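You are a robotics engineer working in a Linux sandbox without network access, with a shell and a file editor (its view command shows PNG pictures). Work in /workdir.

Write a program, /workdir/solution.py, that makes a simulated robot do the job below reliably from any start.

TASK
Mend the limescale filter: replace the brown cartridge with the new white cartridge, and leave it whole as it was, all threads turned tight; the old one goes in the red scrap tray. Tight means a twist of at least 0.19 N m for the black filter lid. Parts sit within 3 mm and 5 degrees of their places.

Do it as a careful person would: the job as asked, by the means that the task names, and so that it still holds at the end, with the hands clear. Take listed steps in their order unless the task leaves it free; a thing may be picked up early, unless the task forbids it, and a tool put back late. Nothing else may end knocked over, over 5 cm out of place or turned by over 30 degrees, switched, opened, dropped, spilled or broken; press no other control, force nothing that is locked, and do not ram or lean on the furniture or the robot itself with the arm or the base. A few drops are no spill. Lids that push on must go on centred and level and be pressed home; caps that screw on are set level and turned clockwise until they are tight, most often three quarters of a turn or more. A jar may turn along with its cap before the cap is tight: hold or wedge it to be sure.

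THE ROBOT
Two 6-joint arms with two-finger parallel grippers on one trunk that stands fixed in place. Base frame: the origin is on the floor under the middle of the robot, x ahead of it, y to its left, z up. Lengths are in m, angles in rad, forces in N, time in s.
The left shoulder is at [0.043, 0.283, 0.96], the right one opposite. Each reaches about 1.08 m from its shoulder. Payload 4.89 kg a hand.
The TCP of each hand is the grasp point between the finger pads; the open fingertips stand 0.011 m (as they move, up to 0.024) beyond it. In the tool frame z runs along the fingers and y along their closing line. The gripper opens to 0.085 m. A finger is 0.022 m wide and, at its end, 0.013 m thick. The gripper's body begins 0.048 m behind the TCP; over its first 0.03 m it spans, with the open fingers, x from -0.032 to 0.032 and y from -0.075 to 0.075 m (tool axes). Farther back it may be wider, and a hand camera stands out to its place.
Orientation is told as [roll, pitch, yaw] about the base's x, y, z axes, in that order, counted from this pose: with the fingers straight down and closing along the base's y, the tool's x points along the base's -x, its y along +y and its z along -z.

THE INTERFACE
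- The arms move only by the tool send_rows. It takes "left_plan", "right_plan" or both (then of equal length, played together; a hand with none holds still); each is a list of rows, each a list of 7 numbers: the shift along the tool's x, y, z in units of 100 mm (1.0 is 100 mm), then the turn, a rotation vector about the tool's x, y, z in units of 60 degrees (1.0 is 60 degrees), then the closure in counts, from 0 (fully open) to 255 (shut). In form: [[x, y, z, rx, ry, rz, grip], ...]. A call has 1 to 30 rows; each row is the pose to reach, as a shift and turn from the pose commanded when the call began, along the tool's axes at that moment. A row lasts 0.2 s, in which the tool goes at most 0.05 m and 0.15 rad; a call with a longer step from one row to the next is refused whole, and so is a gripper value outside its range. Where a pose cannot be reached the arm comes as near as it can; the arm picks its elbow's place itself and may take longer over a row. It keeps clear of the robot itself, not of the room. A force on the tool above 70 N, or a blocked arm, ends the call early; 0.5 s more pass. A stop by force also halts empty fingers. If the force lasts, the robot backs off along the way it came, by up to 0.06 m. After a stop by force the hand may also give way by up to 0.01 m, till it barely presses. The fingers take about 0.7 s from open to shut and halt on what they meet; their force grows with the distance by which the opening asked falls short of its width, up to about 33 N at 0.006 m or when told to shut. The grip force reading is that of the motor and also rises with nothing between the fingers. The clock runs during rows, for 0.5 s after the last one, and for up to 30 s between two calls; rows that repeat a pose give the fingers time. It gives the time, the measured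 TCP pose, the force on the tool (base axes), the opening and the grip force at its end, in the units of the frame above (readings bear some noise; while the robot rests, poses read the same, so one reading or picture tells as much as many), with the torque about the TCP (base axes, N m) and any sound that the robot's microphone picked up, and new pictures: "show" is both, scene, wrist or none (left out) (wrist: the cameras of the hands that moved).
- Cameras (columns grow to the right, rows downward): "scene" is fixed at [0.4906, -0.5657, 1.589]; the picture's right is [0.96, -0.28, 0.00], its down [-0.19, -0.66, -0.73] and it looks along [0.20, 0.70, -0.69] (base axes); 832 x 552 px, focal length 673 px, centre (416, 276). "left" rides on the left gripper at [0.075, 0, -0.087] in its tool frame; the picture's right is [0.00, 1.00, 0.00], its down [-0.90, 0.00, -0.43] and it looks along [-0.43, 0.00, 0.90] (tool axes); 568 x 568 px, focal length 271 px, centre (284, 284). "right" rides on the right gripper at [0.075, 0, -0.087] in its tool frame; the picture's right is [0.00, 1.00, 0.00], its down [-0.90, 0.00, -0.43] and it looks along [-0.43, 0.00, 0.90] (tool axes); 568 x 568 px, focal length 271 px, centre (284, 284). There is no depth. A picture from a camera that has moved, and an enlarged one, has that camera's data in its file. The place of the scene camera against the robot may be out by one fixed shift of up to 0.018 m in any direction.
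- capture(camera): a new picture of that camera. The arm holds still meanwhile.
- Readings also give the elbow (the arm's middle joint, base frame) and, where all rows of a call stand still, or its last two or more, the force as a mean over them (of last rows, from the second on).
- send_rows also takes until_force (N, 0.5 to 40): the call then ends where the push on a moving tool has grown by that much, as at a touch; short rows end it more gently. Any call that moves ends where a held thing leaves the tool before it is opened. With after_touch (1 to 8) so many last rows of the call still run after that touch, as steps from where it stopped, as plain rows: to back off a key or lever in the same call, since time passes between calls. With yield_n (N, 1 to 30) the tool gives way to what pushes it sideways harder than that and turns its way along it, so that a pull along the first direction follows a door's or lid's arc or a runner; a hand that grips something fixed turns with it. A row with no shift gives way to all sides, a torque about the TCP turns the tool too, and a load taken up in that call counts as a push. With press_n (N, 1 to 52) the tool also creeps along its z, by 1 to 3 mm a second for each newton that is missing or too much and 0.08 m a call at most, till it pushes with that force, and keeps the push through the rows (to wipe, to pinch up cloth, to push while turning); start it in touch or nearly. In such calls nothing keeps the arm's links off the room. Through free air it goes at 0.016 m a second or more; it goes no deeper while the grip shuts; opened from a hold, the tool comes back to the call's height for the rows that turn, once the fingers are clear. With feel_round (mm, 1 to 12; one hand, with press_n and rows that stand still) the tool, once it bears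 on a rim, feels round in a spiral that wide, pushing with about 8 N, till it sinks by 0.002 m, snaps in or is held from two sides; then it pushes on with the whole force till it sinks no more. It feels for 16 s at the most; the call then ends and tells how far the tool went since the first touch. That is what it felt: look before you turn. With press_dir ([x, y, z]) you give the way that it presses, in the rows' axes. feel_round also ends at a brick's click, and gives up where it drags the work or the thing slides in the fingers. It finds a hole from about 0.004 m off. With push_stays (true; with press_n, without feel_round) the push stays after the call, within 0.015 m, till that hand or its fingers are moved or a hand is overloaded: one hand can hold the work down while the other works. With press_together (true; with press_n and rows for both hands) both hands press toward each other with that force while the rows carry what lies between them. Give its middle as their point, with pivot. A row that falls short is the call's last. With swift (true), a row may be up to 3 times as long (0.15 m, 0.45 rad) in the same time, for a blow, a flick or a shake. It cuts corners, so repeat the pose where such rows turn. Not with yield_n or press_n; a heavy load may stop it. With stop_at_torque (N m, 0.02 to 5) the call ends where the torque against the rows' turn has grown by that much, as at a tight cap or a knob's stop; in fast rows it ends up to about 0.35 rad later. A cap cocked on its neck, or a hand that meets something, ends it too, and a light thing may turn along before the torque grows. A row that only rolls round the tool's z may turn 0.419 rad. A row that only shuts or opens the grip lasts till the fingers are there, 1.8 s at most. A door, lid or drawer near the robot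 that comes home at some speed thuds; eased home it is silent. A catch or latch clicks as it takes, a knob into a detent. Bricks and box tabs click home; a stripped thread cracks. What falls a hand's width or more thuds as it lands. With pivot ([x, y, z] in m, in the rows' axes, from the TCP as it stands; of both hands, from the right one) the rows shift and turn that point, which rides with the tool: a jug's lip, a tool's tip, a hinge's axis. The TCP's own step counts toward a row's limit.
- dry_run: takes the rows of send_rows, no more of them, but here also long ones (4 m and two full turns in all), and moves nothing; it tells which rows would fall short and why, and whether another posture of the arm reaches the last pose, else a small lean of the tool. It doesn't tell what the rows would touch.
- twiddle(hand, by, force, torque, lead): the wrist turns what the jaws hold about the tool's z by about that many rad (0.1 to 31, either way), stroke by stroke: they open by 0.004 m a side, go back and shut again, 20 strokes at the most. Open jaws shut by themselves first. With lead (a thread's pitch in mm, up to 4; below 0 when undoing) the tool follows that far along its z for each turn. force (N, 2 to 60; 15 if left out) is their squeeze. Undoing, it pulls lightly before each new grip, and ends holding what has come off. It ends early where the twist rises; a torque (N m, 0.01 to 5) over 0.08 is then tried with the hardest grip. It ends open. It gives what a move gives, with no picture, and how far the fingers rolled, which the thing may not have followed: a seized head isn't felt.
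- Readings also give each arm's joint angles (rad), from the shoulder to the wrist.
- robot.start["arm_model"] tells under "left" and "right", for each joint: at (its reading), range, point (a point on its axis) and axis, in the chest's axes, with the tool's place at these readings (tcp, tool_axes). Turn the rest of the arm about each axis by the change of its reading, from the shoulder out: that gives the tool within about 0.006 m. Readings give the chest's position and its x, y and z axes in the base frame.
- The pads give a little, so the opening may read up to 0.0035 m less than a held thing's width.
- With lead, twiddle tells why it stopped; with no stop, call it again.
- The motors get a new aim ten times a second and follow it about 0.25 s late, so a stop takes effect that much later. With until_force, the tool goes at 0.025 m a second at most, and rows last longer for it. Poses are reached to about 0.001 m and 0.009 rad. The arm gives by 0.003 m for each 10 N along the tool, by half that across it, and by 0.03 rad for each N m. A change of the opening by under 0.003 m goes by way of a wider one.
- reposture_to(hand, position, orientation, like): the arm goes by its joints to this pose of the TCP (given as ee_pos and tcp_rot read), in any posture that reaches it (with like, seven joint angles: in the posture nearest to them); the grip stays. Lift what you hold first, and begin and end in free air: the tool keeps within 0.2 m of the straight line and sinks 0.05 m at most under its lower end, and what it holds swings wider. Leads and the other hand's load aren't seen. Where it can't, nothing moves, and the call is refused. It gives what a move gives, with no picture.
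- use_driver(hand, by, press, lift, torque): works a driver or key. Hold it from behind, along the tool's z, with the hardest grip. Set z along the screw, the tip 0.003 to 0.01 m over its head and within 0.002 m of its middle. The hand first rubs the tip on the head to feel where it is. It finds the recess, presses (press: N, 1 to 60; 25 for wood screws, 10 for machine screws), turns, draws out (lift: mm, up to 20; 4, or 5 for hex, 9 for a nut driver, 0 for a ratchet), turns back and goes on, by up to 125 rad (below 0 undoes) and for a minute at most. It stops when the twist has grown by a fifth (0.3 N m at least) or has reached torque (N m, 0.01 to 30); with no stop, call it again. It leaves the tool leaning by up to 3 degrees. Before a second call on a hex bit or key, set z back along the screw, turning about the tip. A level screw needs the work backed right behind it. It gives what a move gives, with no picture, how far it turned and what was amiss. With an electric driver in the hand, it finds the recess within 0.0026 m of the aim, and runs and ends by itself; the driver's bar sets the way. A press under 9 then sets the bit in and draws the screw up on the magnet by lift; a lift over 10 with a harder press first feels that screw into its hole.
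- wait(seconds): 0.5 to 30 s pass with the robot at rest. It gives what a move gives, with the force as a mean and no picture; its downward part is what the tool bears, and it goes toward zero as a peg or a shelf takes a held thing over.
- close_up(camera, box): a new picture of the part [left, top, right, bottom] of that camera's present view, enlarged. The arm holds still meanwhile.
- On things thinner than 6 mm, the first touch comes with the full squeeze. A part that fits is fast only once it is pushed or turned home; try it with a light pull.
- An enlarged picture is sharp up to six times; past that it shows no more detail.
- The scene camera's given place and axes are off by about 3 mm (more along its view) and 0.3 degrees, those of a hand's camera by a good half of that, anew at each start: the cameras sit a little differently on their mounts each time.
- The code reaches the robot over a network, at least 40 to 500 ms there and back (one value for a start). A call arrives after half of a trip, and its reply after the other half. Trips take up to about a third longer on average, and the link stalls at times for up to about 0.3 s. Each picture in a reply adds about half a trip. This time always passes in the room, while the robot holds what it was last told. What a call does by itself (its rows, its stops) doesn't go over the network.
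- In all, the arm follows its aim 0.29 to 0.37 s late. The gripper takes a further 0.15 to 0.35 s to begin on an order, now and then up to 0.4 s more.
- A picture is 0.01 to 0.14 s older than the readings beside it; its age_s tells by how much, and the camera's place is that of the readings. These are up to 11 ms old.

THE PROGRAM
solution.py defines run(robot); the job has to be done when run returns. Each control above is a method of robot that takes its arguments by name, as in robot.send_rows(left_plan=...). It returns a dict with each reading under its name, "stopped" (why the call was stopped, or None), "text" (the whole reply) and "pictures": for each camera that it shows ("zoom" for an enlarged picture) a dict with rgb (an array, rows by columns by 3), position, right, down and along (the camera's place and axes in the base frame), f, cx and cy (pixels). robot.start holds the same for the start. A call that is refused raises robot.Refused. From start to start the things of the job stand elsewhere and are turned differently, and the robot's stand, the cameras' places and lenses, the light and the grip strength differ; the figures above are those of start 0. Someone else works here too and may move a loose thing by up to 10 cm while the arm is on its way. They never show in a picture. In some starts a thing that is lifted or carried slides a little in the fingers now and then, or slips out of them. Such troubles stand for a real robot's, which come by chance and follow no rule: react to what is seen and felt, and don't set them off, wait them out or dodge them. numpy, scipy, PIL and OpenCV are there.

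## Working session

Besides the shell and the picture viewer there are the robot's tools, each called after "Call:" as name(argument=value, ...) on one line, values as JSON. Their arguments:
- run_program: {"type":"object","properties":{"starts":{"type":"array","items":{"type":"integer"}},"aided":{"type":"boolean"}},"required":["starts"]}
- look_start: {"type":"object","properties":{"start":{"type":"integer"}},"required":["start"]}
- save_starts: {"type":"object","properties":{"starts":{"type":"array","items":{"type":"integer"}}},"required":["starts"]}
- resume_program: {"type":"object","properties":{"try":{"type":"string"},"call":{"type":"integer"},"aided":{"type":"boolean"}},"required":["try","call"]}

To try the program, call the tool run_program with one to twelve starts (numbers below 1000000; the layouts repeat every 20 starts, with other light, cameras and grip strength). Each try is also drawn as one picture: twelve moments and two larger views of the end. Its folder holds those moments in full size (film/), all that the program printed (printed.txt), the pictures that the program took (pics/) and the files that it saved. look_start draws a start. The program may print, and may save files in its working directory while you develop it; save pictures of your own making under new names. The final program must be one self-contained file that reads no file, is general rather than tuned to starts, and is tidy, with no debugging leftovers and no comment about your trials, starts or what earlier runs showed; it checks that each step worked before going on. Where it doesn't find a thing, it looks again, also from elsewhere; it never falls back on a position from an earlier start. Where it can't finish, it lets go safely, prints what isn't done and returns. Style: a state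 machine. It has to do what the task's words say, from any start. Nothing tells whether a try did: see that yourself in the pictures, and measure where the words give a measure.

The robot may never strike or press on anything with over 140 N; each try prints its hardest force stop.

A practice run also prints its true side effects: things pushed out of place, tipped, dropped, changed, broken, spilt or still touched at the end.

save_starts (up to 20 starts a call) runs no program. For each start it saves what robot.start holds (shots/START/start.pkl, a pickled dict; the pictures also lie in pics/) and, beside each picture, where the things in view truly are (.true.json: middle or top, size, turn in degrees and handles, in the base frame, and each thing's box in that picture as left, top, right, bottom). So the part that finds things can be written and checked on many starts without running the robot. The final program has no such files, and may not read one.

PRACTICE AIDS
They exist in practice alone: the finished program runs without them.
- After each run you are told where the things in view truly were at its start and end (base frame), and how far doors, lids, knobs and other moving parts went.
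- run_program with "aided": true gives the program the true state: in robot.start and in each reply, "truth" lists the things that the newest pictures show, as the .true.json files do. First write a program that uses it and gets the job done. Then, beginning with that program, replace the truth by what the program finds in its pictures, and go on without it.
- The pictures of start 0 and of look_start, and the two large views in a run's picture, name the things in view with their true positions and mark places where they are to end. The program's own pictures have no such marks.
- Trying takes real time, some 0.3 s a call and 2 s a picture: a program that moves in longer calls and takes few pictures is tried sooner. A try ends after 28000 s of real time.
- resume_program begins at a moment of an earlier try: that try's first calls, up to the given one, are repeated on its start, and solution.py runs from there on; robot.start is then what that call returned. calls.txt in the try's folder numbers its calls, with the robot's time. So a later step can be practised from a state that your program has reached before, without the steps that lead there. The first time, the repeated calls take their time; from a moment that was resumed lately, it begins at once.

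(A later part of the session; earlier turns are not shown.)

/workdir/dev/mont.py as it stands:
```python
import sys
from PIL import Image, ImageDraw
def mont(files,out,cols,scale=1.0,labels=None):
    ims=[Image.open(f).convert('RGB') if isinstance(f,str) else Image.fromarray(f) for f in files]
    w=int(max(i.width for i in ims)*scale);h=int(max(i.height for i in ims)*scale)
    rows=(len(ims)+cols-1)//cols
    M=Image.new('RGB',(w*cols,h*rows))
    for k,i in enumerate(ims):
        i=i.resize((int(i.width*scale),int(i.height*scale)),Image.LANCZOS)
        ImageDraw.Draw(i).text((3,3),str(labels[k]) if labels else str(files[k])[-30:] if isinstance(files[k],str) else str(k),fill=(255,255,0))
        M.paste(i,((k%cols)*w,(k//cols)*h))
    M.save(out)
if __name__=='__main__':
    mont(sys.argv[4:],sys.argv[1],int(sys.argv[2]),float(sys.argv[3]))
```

View /workdir/view/a.png

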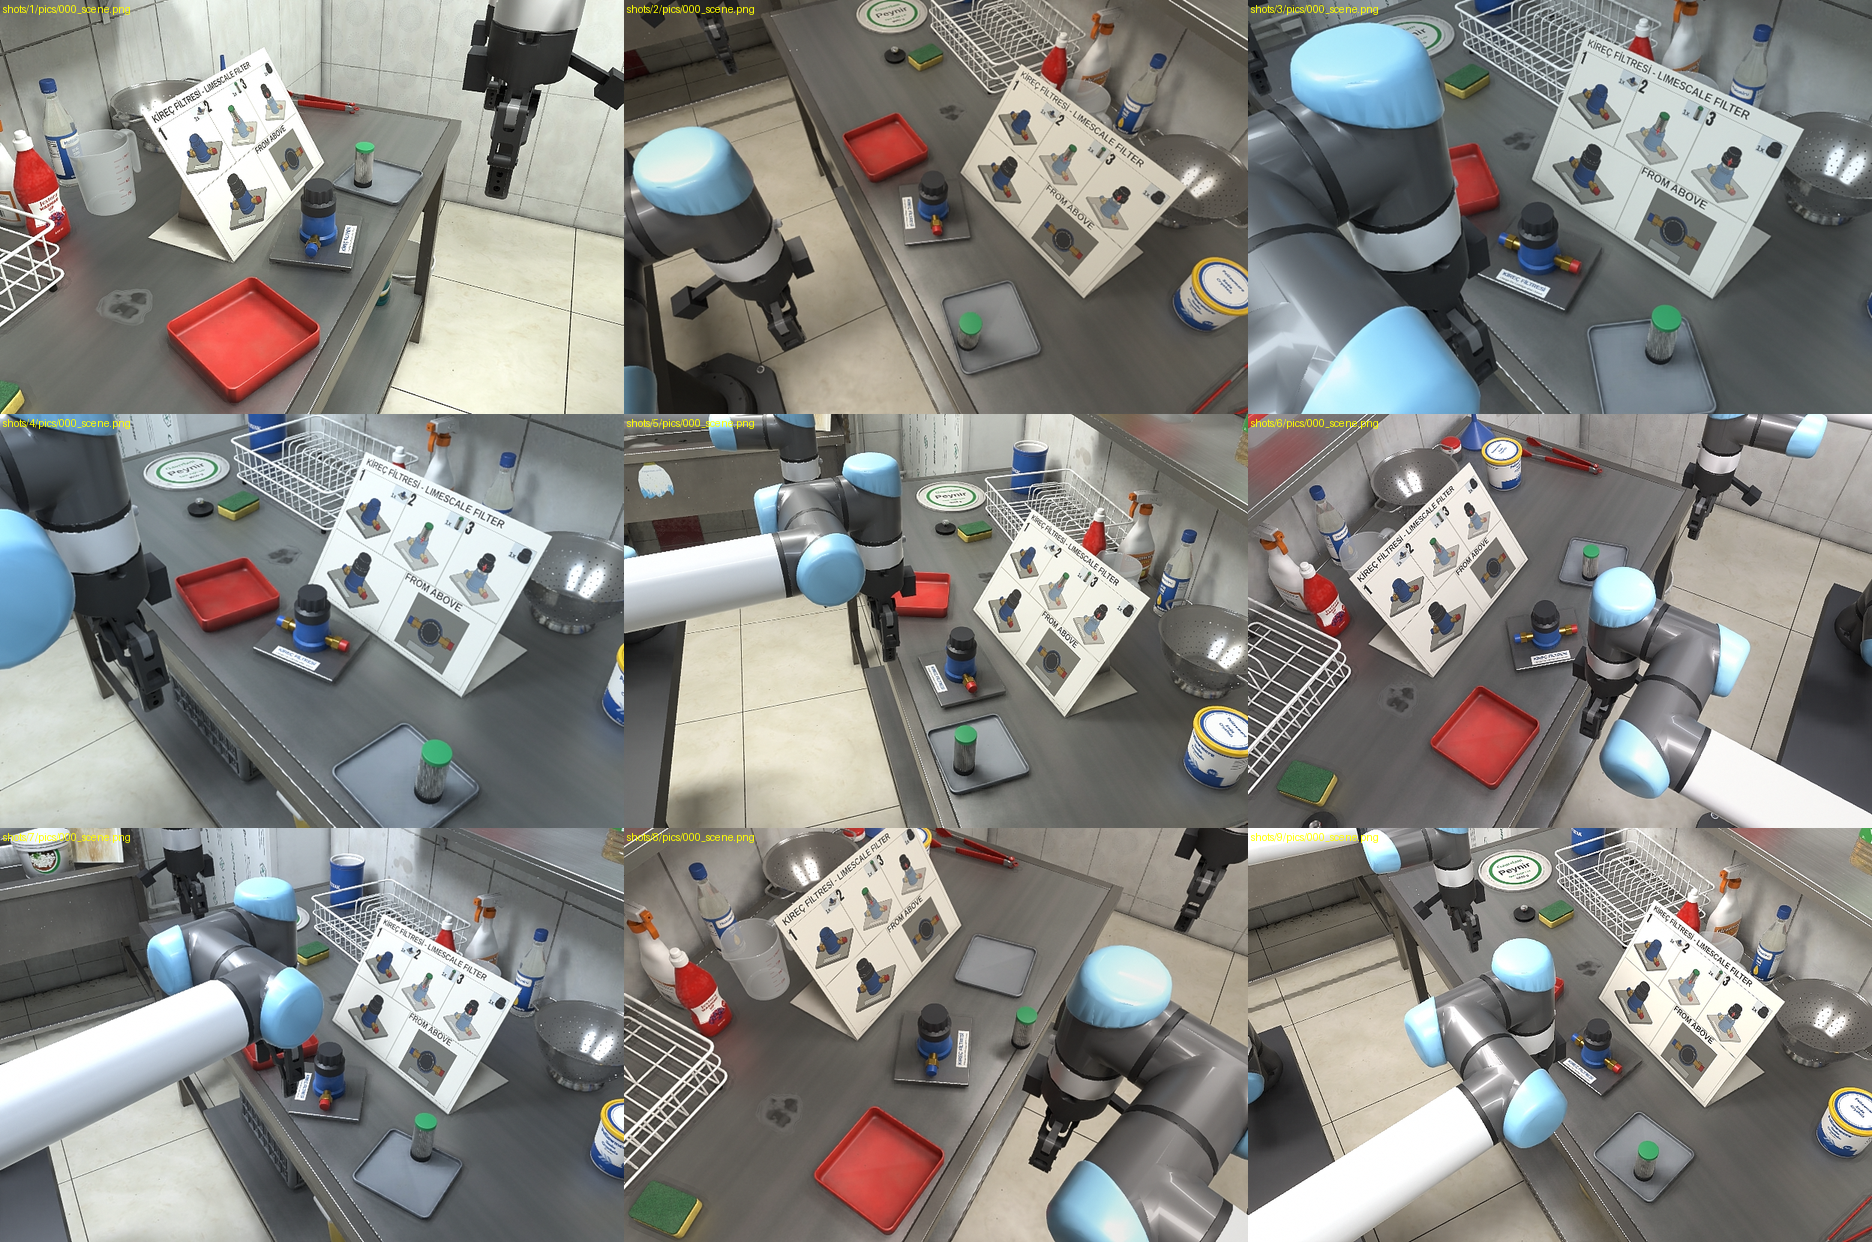

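View /workdir/view/b.png

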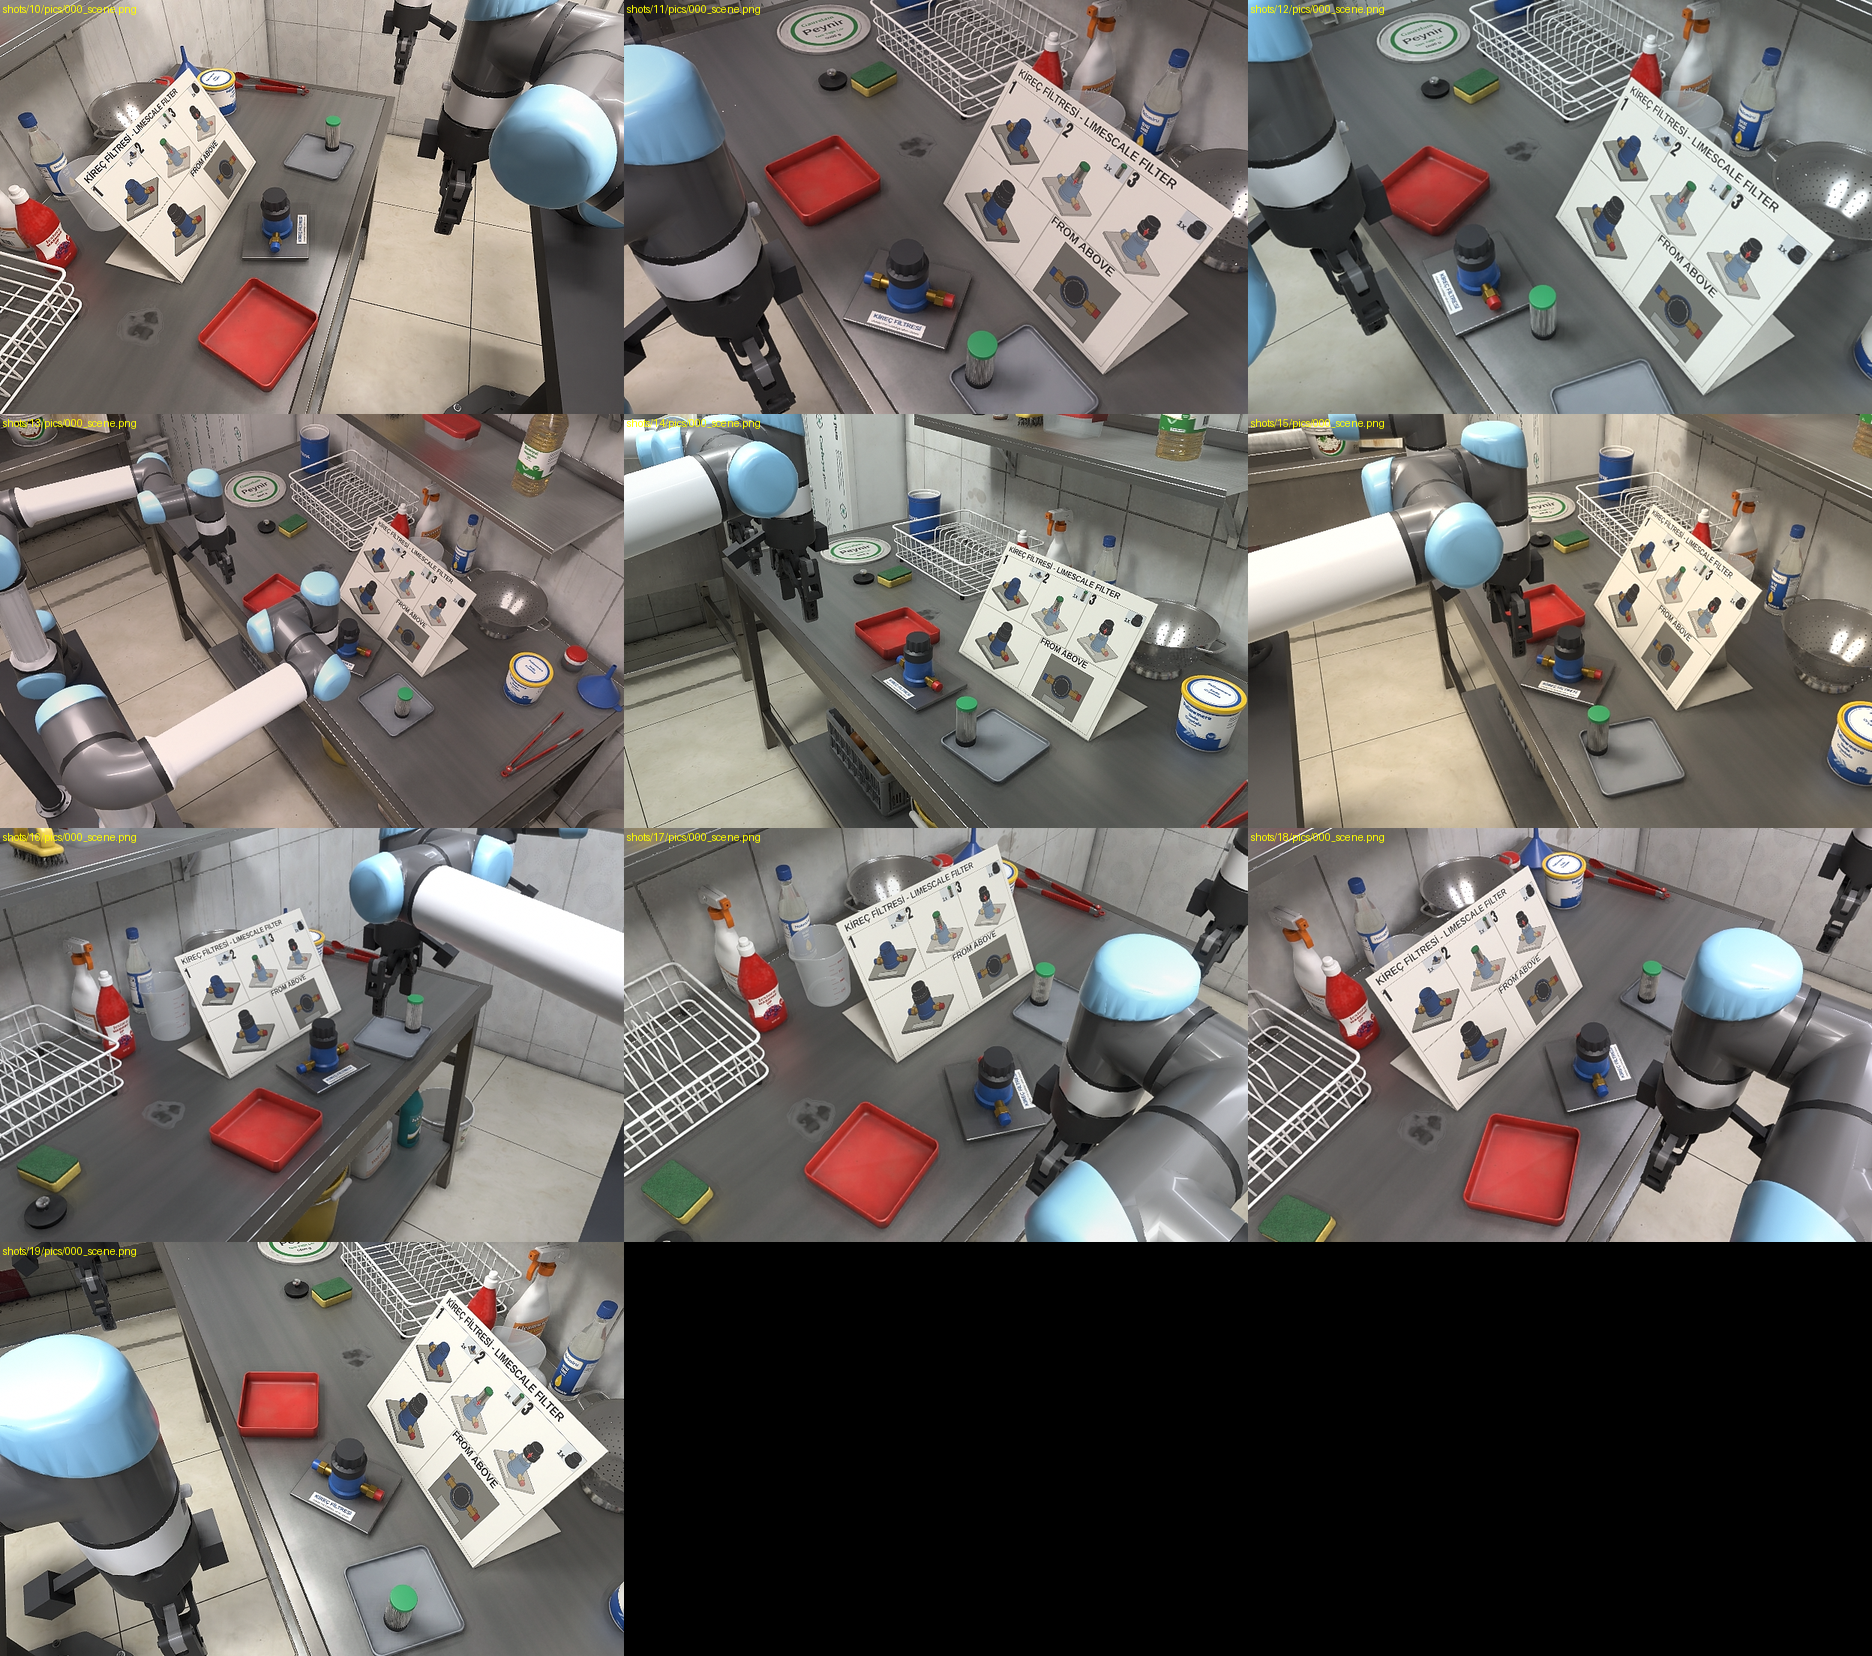

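```bash
cd /workdir; python3 dev/mont.py view/a.png 4 0.8 shots/{1..12}/pics/000_right.png; 
```

```text
(no output)
```

View /workdir/view/a.png

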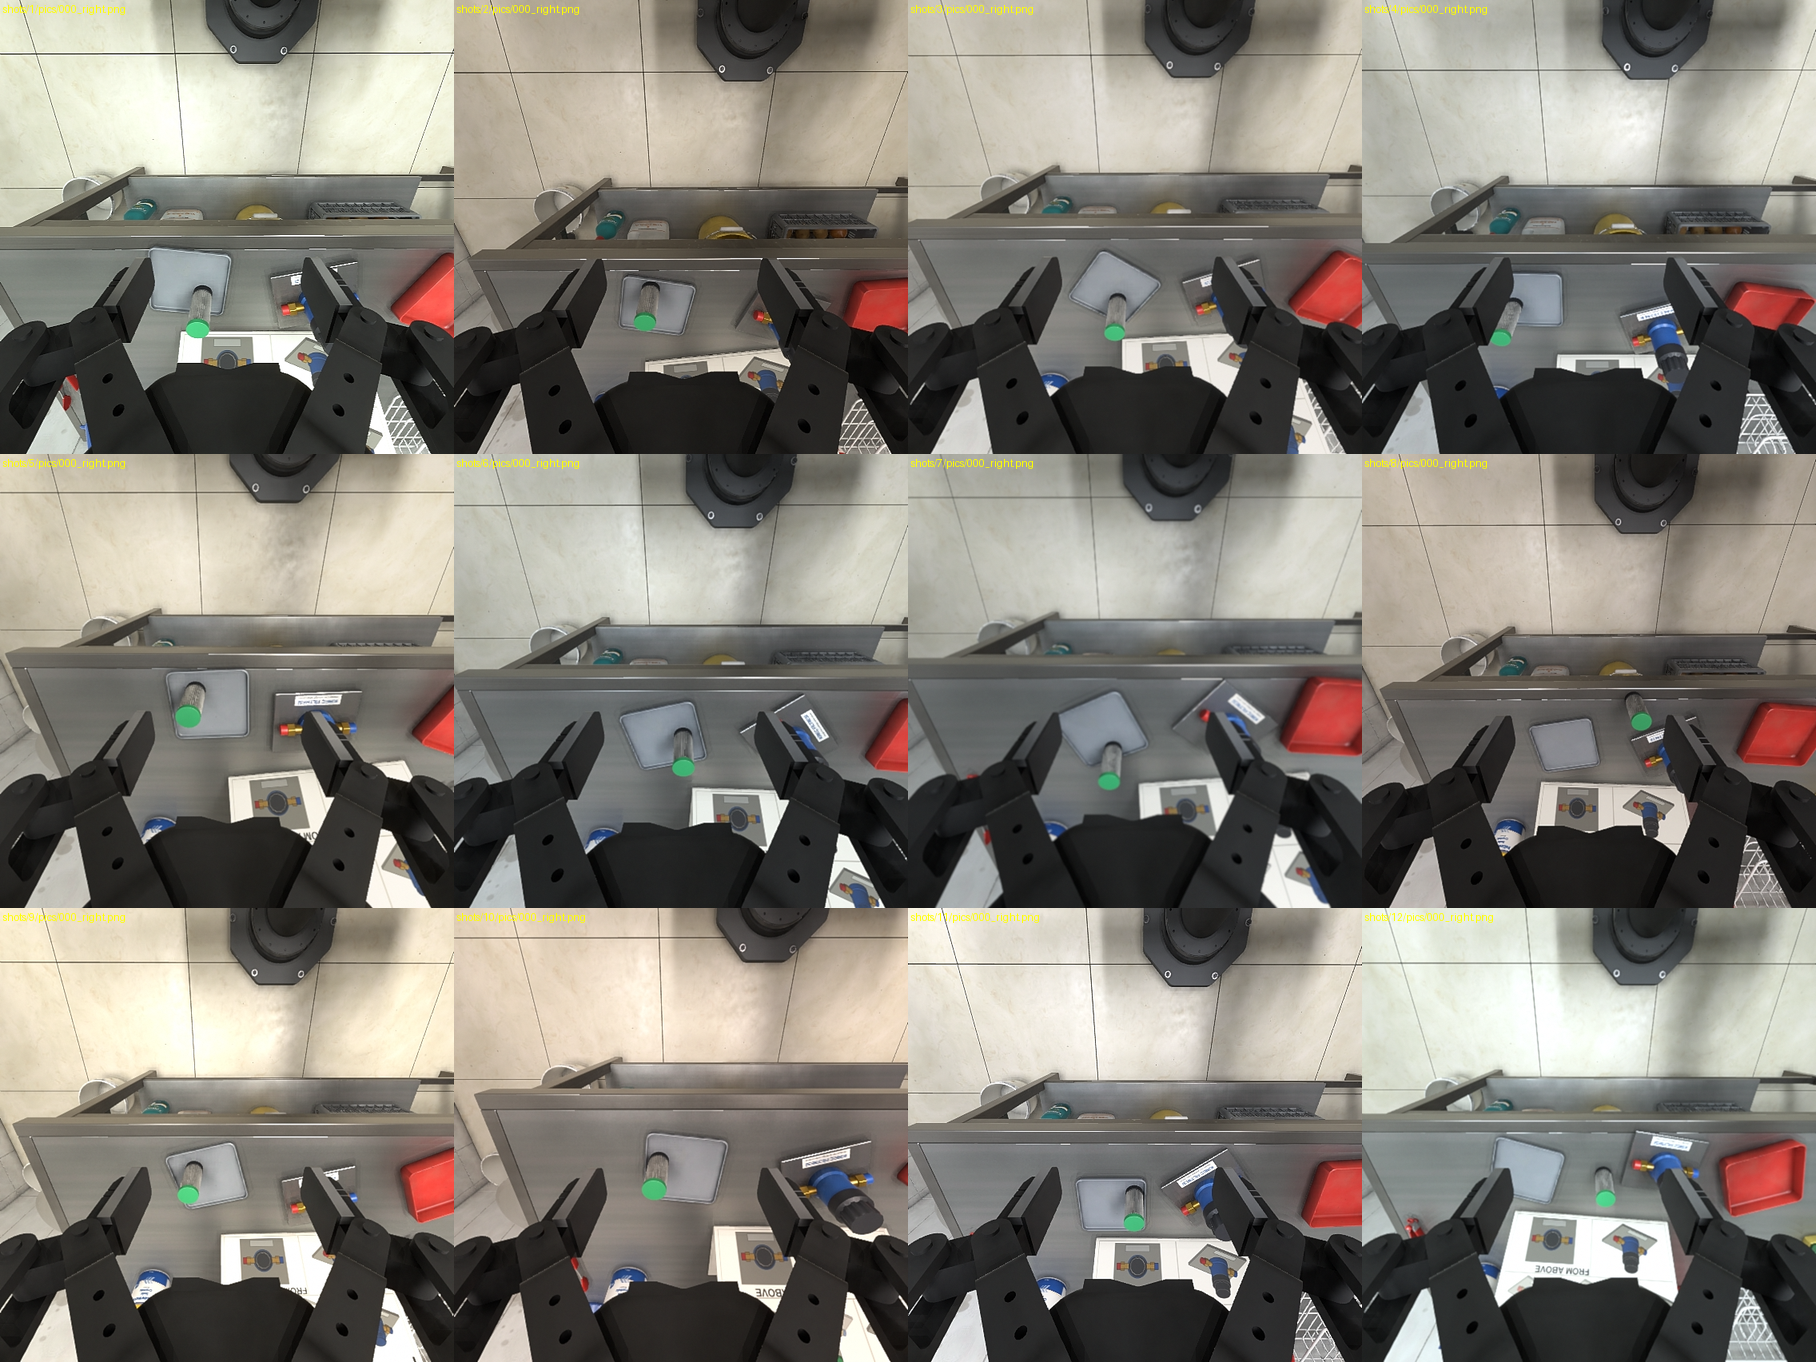

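```bash
cd /workdir; cat > dev/base.py <<'E'
import numpy as np, cv2
from scipy.spatial.transform import Rotation as Rot
from PIL import Image
R0=np.diag([-1.,1.,-1.])
def rot(rpy): return Rot.from_euler('xyz',rpy).as_matrix()@R0
def down(yaw,pitch=0.): return Rot.from_euler('z',yaw).as_matrix()@Rot.from_euler('y',pitch).as_matrix()@R0
class B:
    def __init__(s,robot):
        s.r=robot; s.last=robot.start; s.grip={'left':0,'right':0}; s.n=0
    def pose(s,h): return np.array(s.last[h+'_ee_pos']),rot(s.last[h+'_tcp_rot'])
    def call(s,name,**k):
        o=getattr(s.r,name)(**k)
        if 'left_ee_pos' in o: s.last=o
        return o
    def rows(s,h,p,R=None,step=0.045,astep=0.14,grip=None):
        p0,Rc=s.pose(h)
        if R is None: R=Rc
        d=Rc.T@(np.array(p)-p0); w=Rot.from_matrix(Rc.T@R).as_rotvec()
        n=int(max(1,np.ceil(np.linalg.norm(d)/step),np.ceil(np.linalg.norm(w)/astep)))
        if grip is not None: s.grip[h]=grip
        return [[*map(float,d*k/n*10),*map(float,w*k/n/np.radians(60)),s.grip[h]] for k in range(1,n+1)]
    def go(s,h,p,R=None,step=0.045,grip=None,hold=1,**k):
        while True:
            r=s.rows(h,p,R,step,grip=grip)
            r+= [r[-1]]*hold
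            o=s.call('send_rows',**{h+'_plan':r[:30]},**k)
            if len(r)<=30 or o['stopped']: break
        s.say(h,o,'go '+str(np.round(p,4)))
        return o
    def say(s,h,o,t):
        print(t,'| t',o['time_s'],o[h+'_ee_pos'],o[h+'_tcp_rot'],'F',o[h+'_ft_force'],'M',o[h+'_moment'],'w',o[h+'_grip_width'],o[h+'_gripper_force'],'q',o[h+'_joint angles'],'stop',o['stopped'])
    def setgrip(s,h,g,n=1):
        s.grip[h]=g
        o=s.call('send_rows',**{h+'_plan':[[0,0,0,0,0,0,g]]*n}); s.say(h,o,'grip'); return o
def proj(c,P):
    d=np.asarray(P,float)-c['position']; z=d@c['along']
    return np.stack([c['cx']+c['f']*(d@c['right'])/z,c['cy']+c['f']*(d@c['down'])/z],-1)
def truth(o,name):
    t=o['truth']; 
    if isinstance(t,dict): t=t.get('things',t)
    return [x for x in t if x['name']==name]
E
cat > dev/e1.py <<'E'
def run(robot):
    b=B(robot)
    print(robot.start['truth'])
    lid=np.array(truth(robot.start,'black filter lid')[0]['centre'])
    o=robot.close_up(camera='scene',box=[520,80,832,440]); print(o['text'], o.keys(), {k:v for k,v in o['pictures']['zoom'].items() if k!='rgb'})
    robot.close_up(camera='scene',box=[430,270,590,420])
    robot.close_up(camera='scene',box=[400,440,520,550])
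    b.go('right',[0.55,-0.35,1.2],down(0))
    o=b.go('left',[lid[0],lid[1],1.10],down(0),show='both')
    print(o['text'])
    robot.close_up(camera='left',box=[184,100,384,300])
    o=b.go('left',[lid[0],lid[1],1.01],down(0),show='both')
    robot.close_up(camera='left',box=[184,150,384,350])
    o=b.go('left',[lid[0],lid[1],0.955],down(0),show='both')
    o=b.setgrip('left',255)
    print(o['text'])
    o=b.call('twiddle',hand='left',by=-12.,force=30,lead=-3.)
    print(o['text'])
    robot.capture(camera='scene');robot.capture(camera='left')
    p,R=b.pose('left')
    o=b.go('left',p+[0,0,0.06],R,show='both',until_force=10)
    print(o['text'],o['truth'])
    o=b.go('left',[0.65,0.3,1.1],R,show='both')
    o=b.go('right',[lid[0],lid[1],1.05],down(0),show='both')
    print(o['truth'])
    robot.close_up(camera='right',box=[184,130,384,330])
    robot.close_up(camera='scene',box=[430,270,590,420])
E
cat dev/base.py dev/e1.py > solution.py
```

```text
(no output)
```

Call:
run_program(starts=[0], aided=true)

```text
start 0: the program ran to its end; ended at 84 s after 18 calls; force stops 0; side effects: none; picture: runs/002_start0/film.png
truly, at the start (base frame, m): limescale filter housing middle [0.782, 0.0, 0.887], turned -74.0 degrees; white cartridge middle [0.634, -0.209, 0.887], turned -177.0 degrees; black filter lid middle [0.782, 0.0, 0.942], turned -74.0 degrees; filter scrap top [0.781, 0.301, 0.844], turned -100.0 degrees; red scrap tray middle [0.781, 0.301, 0.857], turned -100.0 degrees
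truly, at the end (base frame, m): limescale filter housing middle [0.744, 0.072, 0.887], turned -74.0 degrees; white cartridge middle [0.634, -0.209, 0.887], turned -177.0 degrees; black filter lid middle [0.744, 0.072, 0.947], turned -127.0 degrees; filter scrap top [0.781, 0.301, 0.844], turned -100.0 degrees; limescale filter leaflet middle [1.001, 0.028, 0.973], turned -89.0 degrees; red scrap tray middle [0.781, 0.301, 0.857], turned -100.0 degrees; small grey tray middle [0.762, -0.22, 0.846], turned -71.0 degrees
p_z': [0.84, 0.935]}, {'name': 'white cartridge', 'centre': [0.634, -0.209, 0.887], 'size': [0.041, 0.041, 0.095], 'yaw': -177.0, 'tilt': 0, 'foot_top_z': [0.84, 0.935]}, {'name': 'black filter lid', 'centre': [0.781, 0.001, 0.947], 'size': [0.066, 0.066, 0.05], 'yaw': -123.0, 'tilt': 0, 'foot_top_z': [0.922, 0.972]}, {'name': 'filter scrap', 'top': [0.781, 0.301, 0.844], 'size': [0.164, 0.164], 'yaw': -100.0}, {'name': 'limescale filter leaflet', 'centre': [1.001, 0.028, 0.973], 'size': [0.42, 0.193, 0.265], 'yaw': -89.0, 'tilt': 0, 'foot_top_z': [0.84, 1.105]}, {'name': 'small grey tray', 'centre': [0.762, -0.22, 0.846], 'size': [0.16, 0.16, 0.012], 'yaw': -71.0, 'tilt': 0, 'foot_top_z': [0.84, 0.852]}, {'name': 'red scrap tray', 'centre': [0.781, 0.301, 0.857], 'size': [0.17, 0.17, 0.035], 'yaw': -100.0, 'tilt': 0, 'foot_top_z': [0.84, 0.875]}, {'name': 'measuring jug', 'centre': [1.21, 0.08, 0.912], 'size': [0.173, 0.12, 0.145], 'yaw': -90.0, 'tilt': 0, 'foot_top_z': [0.84, 0.985], 'handles': [[1.21, 0.0, 0.92]]}]
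go [0.65 0.3  1.1 ] | t 79.9 [0.6812, 0.2342, 1.0711] [-0.014, 0.002, 2.285] F [0.5, 0.1, 0.6] M [-0.01, 0.04, 0.0] w 0.0 24.1 q [0.087, 0.344, 0.0, 1.349, 1.703, 1.58, 2.37] stop stopped in row 8 (left hand): the held thing left the tool; the commanded pose is now the measured one
go [0.782 0.    1.05 ] | t 83.2 [0.7823, -0.0002, 1.0542] [0.0, -0.002, 0.0] F [-0.7, -0.5, 0.4] M [0.01, -0.01, 0.0] w 0.0851 0.0 q [0.365, 0.932, 0.0, 0.428, 1.36, 1.571, 0.365] stop None
[{'name': 'limescale filter housing', 'centre': [0.744, 0.072, 0.887], 'size': [0.17, 0.15, 0.095], 'yaw': -74.0, 'tilt': 0, 'foot_top_z': [0.84, 0.935]}, {'name': 'white cartridge', 'centre': [0.634, -0.209, 0.887], 'size': [0.041, 0.041, 0.095], 'yaw': -177.0, 'tilt': 0, 'foot_top_z': [0.84, 0.935]}, {'name': 'black filter lid', 'centre': [0.744, 0.072, 0.947], 'size': [0.066, 0.066, 0.05], 'yaw': -127.0, 'tilt': 0, 'foot_top_z': [0.922, 0.972]}, {'name': 'filter scrap', 'top': [0.781, 0.301, 0.844], 'size': [0.164, 0.164], 'yaw': -100.0}, {'name': 'limescale filter leaflet', 'centre': [1.001, 0.028, 0.973], 'size': [0.42, 0.193, 0.265], 'yaw': -89.0, 'tilt': 0, 'foot_top_z': [0.84, 1.105]}, {'name': 'red scrap tray', 'centre': [0.781, 0.301, 0.857], 'size': [0.17, 0.17, 0.035], 'yaw': -100.0, 'tilt': 0, 'foot_top_z': [0.84, 0.875]}, {'name': 'small grey tray', 'centre': [0.762, -0.22, 0.846], 'size': [0.16, 0.16, 0.012], 'yaw': -71.0, 'tilt': 0, 'foot_top_z': [0.84, 0.852]}]
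```

```bash
cd /workdir; ls runs/002_start0 runs/002_start0/pics; cut -c1-700 runs/002_start0/printed.txt; cat runs/002_start0/calls.txt | cut -c1-200
```

```text
runs/002_start0:
calls.txt
film
film.png
pics
printed.txt
solution.py

runs/002_start0/pics:
000_left.json
000_left.png
000_right.json
000_right.png
000_scene.json
000_scene.png
001_zoom.json
001_zoom.png
002_zoom.json
002_zoom.png
003_zoom.json
003_zoom.png
005_left.json
005_left.png
005_scene.json
005_scene.png
006_zoom.json
006_zoom.png
007_left.json
007_left.png
007_scene.json
007_scene.png
008_zoom.json
008_zoom.png
009_left.json
009_left.png
009_scene.json
009_scene.png
013_scene.json
013_scene.png
014_left.json
014_left.png
015_left.json
015_left.png
015_scene.json
015_scene.png
016_left.json
016_left.png
016_scene.json
016_scene.png
017_right.json
017_right.png
017_scene.json
017_scene.png
018_zoom.json
018_zoom.png
019_zoom.json
019_zoom.png
[{'name': 'limescale filter housing', 'centre': [0.782, 0.0, 0.887], 'size': [0.17, 0.15, 0.095], 'yaw': -74.0, 'tilt': 0, 'foot_top_z': [0.84, 0.935]}, {'name': 'white cartridge', 'centre': [0.634, -0.209, 0.887], 'size': [0.041, 0.041, 0.095], 'yaw': -177.0, 'tilt': 0, 'foot_top_z': [0.84, 0.935]}, {'name': 'black filter lid', 'centre': [0.782, 0.0, 0.942], 'size': [0.066, 0.066, 0.05], 'yaw': -74.0, 'tilt': 0, 'foot_top_z': [0.917, 0.967]}, {'name': 'filter scrap', 'top': [0.781, 0.301, 0.844], 'size': [0.164, 0.164], 'yaw': -100.0}, {'name': 'red scrap tray', 'centre': [0.781, 0.301, 0.857], 'size': [0.17, 0.17, 0.035], 'yaw': -100.0, 'tilt': 0, 'foot_top_z': [0.84, 0.875]}]
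1.53 times; it has an f, cx and cy of its own dict_keys(['stopped', 'text', '1.53 times; it has an f, cx and cy of its own', 'truth', 'pictures']) {'position': array([ 0.4906, -0.5657,  1.589 ]), 'right': array([ 0.9608, -0.2774,  0.    ]), 'down': array([-0.1905, -0.6598, -0.7269]), 'along': array([ 0.2016,  0.6984, -0.6868]), 'f': 1032.2, 'cx': 194.1, 'cy': 300.5, 'age_s': 0.052}
go [ 0.55 -0.35  1.2 ] | t 3.8 [0.5521, -0.3505, 1.1983] [0.002, -0.002, 0.0] F [0.2, -0.4, -0.5] M [0.01, 0.03, 0.03] w 0.0851 0.1 q [-0.134, -0.023, 0.0, 1.452, 1.429, 1.569, -0.134] stop None
go [0.782 0.    1.1  ] | t 6.7 [0.78, 0.0004, 1.0977] [0.001, 0.0, 0.0] F [-0.2, 0.7, -1.0] M [0.0, -0.02, 0.01] w 0.0851 0.1 q [0.367, 1.044, 0.0, 0.089, 1.133, 1.571, 0.367] stop None
time_s: 6.7
left_ee_pos: [0.78, 0.0004, 1.0977]
left_tcp_rot: [0.001, 0.0, 0.0]
left_ft_force: [-0.2, 0.7, -1.0]
left_moment: [0.0, -0.02, 0.01]
left_grip_width: 0.0851
left_gripper_force: 0.1
left_joint angles: [0.367, 1.044, 0.0, 0.089, 1.133, 1.571, 0.367]
left_elbow: [0.4019, 0.2798, 1.1734]
right_ee_pos: [0.552, -0.3501, 1.1982]
right_tcp_rot: [0.0, -0.002, 0.0]
right_ft_force: [-0.6, -0.7, 0.2]
right_moment: [-0.01, 0.01, 0.0]
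right_grip_width: 0.0851
right_gripper_force: 0.0
right_joint angles: [-0.133, -0.023, 0.0, 1.452, 1.429, 1.571, -0.133]
right_elbow: [0.0509, -0.4127, 1.384]
left joints allow a turn about the tool's z of: [3.316, -2.618]
chest position: [0.0001, -0.0, 0.96]
chest axes: [[1.0, -0.0001, 0.0], [0.0001, 1.0, -0.0001], [0.0, 0.0001, 1.0]]
go [0.782 0.    1.01 ] | t 8.6 [0.7818, 0.0001, 1.0121] [0.001, 0.0, 0.0] F [0.5, -0.2, -0.8] M [-0.01, 0.02, 0.01] w 0.0851 0.1 q [0.365, 0.902, 0.0, 0.59, 1.491, 1.571, 0.365] stop None
go [0.782 0.    0.955] | t 10.5 [0.7819, -0.0001, 0.9547] [0.001, 0.0, 0.0] F [-0.5, 0.0, 0.3] M [0.0, 0.02, -0.03] w 0.0851 0.0 q [0.367, 0.902, 0.0, 0.737, 1.639, 1.571, 0.367] stop None
grip | t 12.9 [0.7821, 0.0, 0.9579] [0.001, -0.002, 0.0] F [-0.5, 0.7, 5.5] M [0.02, 0.1, 0.01] w 0.0534 32.8 q [0.367, 0.901, 0.0, 0.735, 1.635, 1.571, 0.367] stop None
time_s: 12.9
left_ee_pos: [0.7821, 0.0, 0.9579]
left_tcp_rot: [0.001, -0.002, 0.0]
left_ft_force: [-0.5, 0.7, 5.5]
left_mean force: [-0.29, 0.47, 4.03]
left_moment: [0.02, 0.1, 0.01]
left_grip_width: 0.0534
left_gripper_force: 32.8
left_joint angles: [0.367, 0.901, 0.0, 0.735, 1.635, 1.571, 0.367]
left_elbow: [0.3704, 0.2944, 1.2255]
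right_ee_pos: [0.5517, -0.35, 1.1983]
right_tcp_rot: [0.0, -0.002, 0.0]
right_ft_force: [0.2, 0.0, -0.2]
right_mean force: [0.1, 0.17, 0.08]
right_moment: [-0.01, -0.02, 0.01]
right_grip_width: 0.0851
right_gripper_force: 0.0
right_joint angles: [-0.131, -0.023, 0.0, 1.452, 1.429, 1.571, -0.133]
right_elbow: [0.0509, -0.4127, 1.384]
left joints allow a turn about the tool's z of: [3.316, -2.618]
chest position: [-0.0, -0.0, 0.96]
chest axes: [[1.0, 0.0, 0.0001], [0.0, 1.0, 0.0], [-0.0001, 0.0, 1.0]]
time_s: 75.3
left_ee_pos: [0.7819, 0.0002, 0.9636]
left_tcp_rot: [-0.007, -0.009, 2.285]
left_ft_force: [-0.2, 0.3, 0.8]
left_mean force: [0.01, -0.17, -0.07]
left_moment: [0.01, 0.01, 0.0]
left_grip_width: 0.0662
left_gripper_force: 0.1
left_joint angles: [0.368, 0.904, 0.0, 0.709, 1.607, 1.581, 2.653]
left_elbow: [0.367, 0.2919, 1.2218]
right_ee_pos: [0.5519, -0.35, 1.1982]
right_tcp_rot: [0.0, -0.002, 0.0]
right_ft_force: [0.6, -0.7, 0.5]
right_mean force: [0.29, 0.01, -0.18]
right_moment: [0.0, -0.01, -0.01]
right_grip_width: 0.0851
right_gripper_force: 0.1
right_joint angles: [-0.131, -0.023, 0.0, 1.452, 1.429, 1.571, -0.133]
right_elbow: [0.0509, -0.4127, 1.384]
chest position: [0.0001, -0.0, 0.96]
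chest axes: [[1.0, 0.0, 0.0], [0.0, 1.0, 0.0], [0.0, 0.0, 1.0]]
fingers rolled: -11.711
strokes: 6
go [7.8190e-01 2.0000e-04 1.0236e+00] | t 77.4 [0.7813, 0.0004, 0.9694] [-0.007, -0.011, 2.285] F [-4.7, 2.3, -0.2] M [0.04, 0.13, 0.02] w 0.0536 32.6 q [0.368, 0.902, 0.0, 0.696, 1.593, 1.581, 2.655] stop stopped in row 1 (left hand): the force on the tool changed by as much as was asked; the commanded pose now lies on the row's line, as far along as the tool got
time_s: 77.4
left_ee_pos: [0.7813, 0.0004, 0.9694]
left_tcp_rot: [-0.007, -0.011, 2.285]
left_ft_force: [-4.7, 2.3, -0.2]
left_moment: [0.04, 0.13, 0.02]
left_grip_width: 0.0536
left_gripper_force: 32.6
left_joint angles: [0.368, 0.902, 0.0, 0.696, 1.593, 1.581, 2.655]
left_elbow: [0.367, 0.2919, 1.2218]
right_ee_pos: [0.552, -0.3499, 1.1982]
right_tcp_rot: [0.0, -0.002, 0.0]
right_ft_force: [-0.1, 0.7, 0.1]
right_moment: [-0.03, -0.03, 0.0]
right_grip_width: 0.0851
right_gripper_force: 0.0
right_joint angles: [-0.131, -0.023, 0.0, 1.452, 1.429, 1.571, -0.133]
right_elbow: [0.0509, -0.4127, 1.384]
left joints allow a turn about the tool's z of: [5.585, -0.349]
chest position: [0.0001, -0.0, 0.96]
chest axes: [[1.0, 0.0, -0.0001], [0.0, 1.0, -0.0001], [0.0001, 0.0001, 1.0]]
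stopped in row 1 (left hand): the force on the tool changed by as much as was asked; the commanded pose now lies on the row's line, as far along as the tool got [{'name': 'limescale filter housing', 'centre': [0.781, 0.001, 0.887], 'size': [0.17, 0.15, 0.095], 'yaw': -75.0, 'tilt': 0, 'foot_top_z': [0.84, 0.935]}, {'name': 'white cartridge', 'centre': [0.634, -0.209, 0.887], 'size': [0.041, 0.041, 0.095], 'yaw': -177.0, 'tilt': 0, 'foot_top_z': [0.84, 0.935]}, {'name': 'black filter lid', 'centre': [0.781, 0.001, 0.947], 'size': [0.066, 0.066, 0.05], 'yaw': -123.0, 'tilt': 0, 'foot_top_z': [0.922, 0.972]}, {'name': 'filter scrap', 'top': [0.781, 0.301, 0.844], 'size': [0.164, 0.164], 'yaw': 
go [0.65 0.3  1.1 ] | t 79.9 [0.6812, 0.2342, 1.0711] [-0.014, 0.002, 2.285] F [0.5, 0.1, 0.6] M [-0.01, 0.04, 0.0] w 0.0 24.1 q [0.087, 0.344, 0.0, 1.349, 1.703, 1.58, 2.37] stop stopped in row 8 (left hand): the held thing left the tool; the commanded pose is now the measured one
go [0.782 0.    1.05 ] | t 83.2 [0.7823, -0.0002, 1.0542] [0.0, -0.002, 0.0] F [-0.7, -0.5, 0.4] M [0.01, -0.01, 0.0] w 0.0851 0.0 q [0.365, 0.932, 0.0, 0.428, 1.36, 1.571, 0.365] stop None
[{'name': 'limescale filter housing', 'centre': [0.744, 0.072, 0.887], 'size': [0.17, 0.15, 0.095], 'yaw': -74.0, 'tilt': 0, 'foot_top_z': [0.84, 0.935]}, {'name': 'white cartridge', 'centre': [0.634, -0.209, 0.887], 'size': [0.041, 0.041, 0.095], 'yaw': -177.0, 'tilt': 0, 'foot_top_z': [0.84, 0.935]}, {'name': 'black filter lid', 'centre': [0.744, 0.072, 0.947], 'size': [0.066, 0.066, 0.05], 'yaw': -127.0, 'tilt': 0, 'foot_top_z': [0.922, 0.972]}, {'name': 'filter scrap', 'top': [0.781, 0.301, 0.844], 'size': [0.164, 0.164], 'yaw': -100.0}, {'name': 'limescale filter leaflet', 'centre': [1.001, 0.028, 0.973], 'size': [0.42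, 0.193, 0.265], 'yaw': -89.0, 'tilt': 0, 'foot_top_z': [0.84, 1.105]
1 0.7 s close_up
2 1.1 s close_up
3 1.4 s close_up
4 3.8 s send_rows
5 6.7 s send_rows
6 7.0 s close_up
7 8.6 s send_rows
8 9.0 s close_up
9 10.5 s send_rows
10 12.9 s send_rows
11 75.3 s twiddle
12 75.5 s capture
13 75.8 s capture
14 77.4 s send_rows
15 79.9 s send_rows
16 83.2 s send_rows
17 83.6 s close_up
18 83.9 s close_up
```

View /workdir/runs/002_start0/film.png

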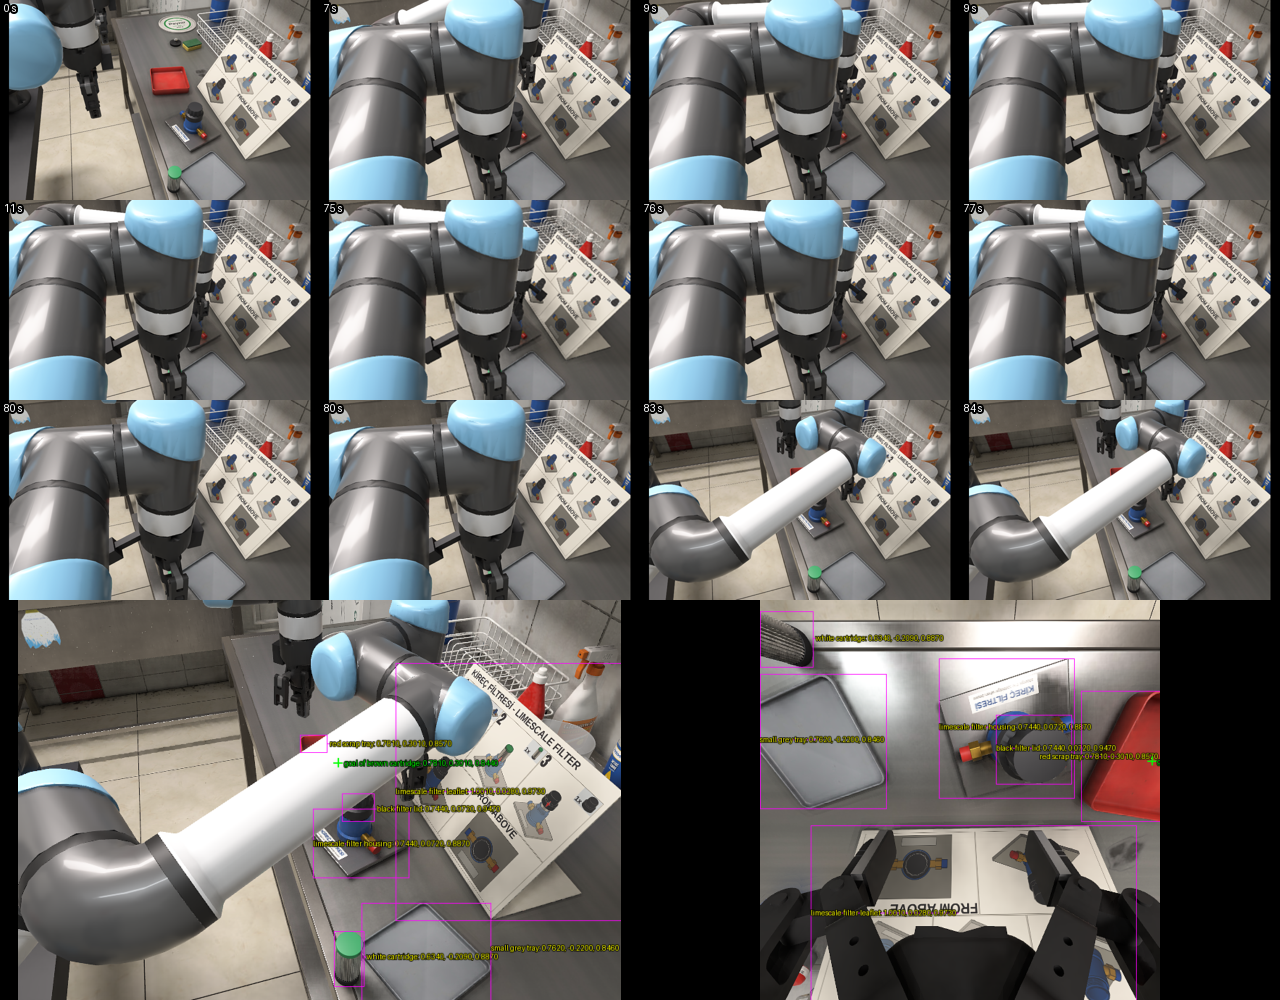

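```bash
cd /workdir; P=runs/002_start0/pics; python3 dev/mont.py view/a.png 3 0.9 $P/001_zoom.png $P/002_zoom.png $P/003_zoom.png $P/005_left.png $P/006_zoom.png $P/007_left.png  $P/008_zoom.png $P/009_left.png $P/014_left.png; python3 -c "
from PIL import Image
import glob
for f in sorted(glob.glob('$P/*zoom.png')): print(f,Image.open(f).size, open(f[:-3]+'json').read()[-70:])"
```

```text
runs/002_start0/pics/001_zoom.png (832, 552) 6984, -0.6868], "f": 1032.2, "cx": 194.1, "cy": 300.5, "age_s": 0.052}
runs/002_start0/pics/002_zoom.png (832, 552) 0.6984, -0.6868], "f": 2477.2, "cx": 70.1, "cy": 22.1, "age_s": 0.053}
runs/002_start0/pics/003_zoom.png (832, 552) 6984, -0.6868], "f": 3378.0, "cx": 195.2, "cy": -823.0, "age_s": 0.08}
runs/002_start0/pics/006_zoom.png (568, 568) 0.001, -0.9022], "f": 769.9, "cx": 284.0, "cy": 522.6, "age_s": 0.038}
runs/002_start0/pics/008_zoom.png (568, 568) .0012, -0.9019], "f": 769.9, "cx": 284.0, "cy": 380.6, "age_s": 0.025}
runs/002_start0/pics/018_zoom.png (568, 568) .0014, -0.9016], "f": 769.9, "cx": 284.0, "cy": 437.4, "age_s": 0.044}
runs/002_start0/pics/019_zoom.png (832, 552) 0.6984, -0.6868], "f": 2477.2, "cx": 70.1, "cy": 22.1, "age_s": 0.087}
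```

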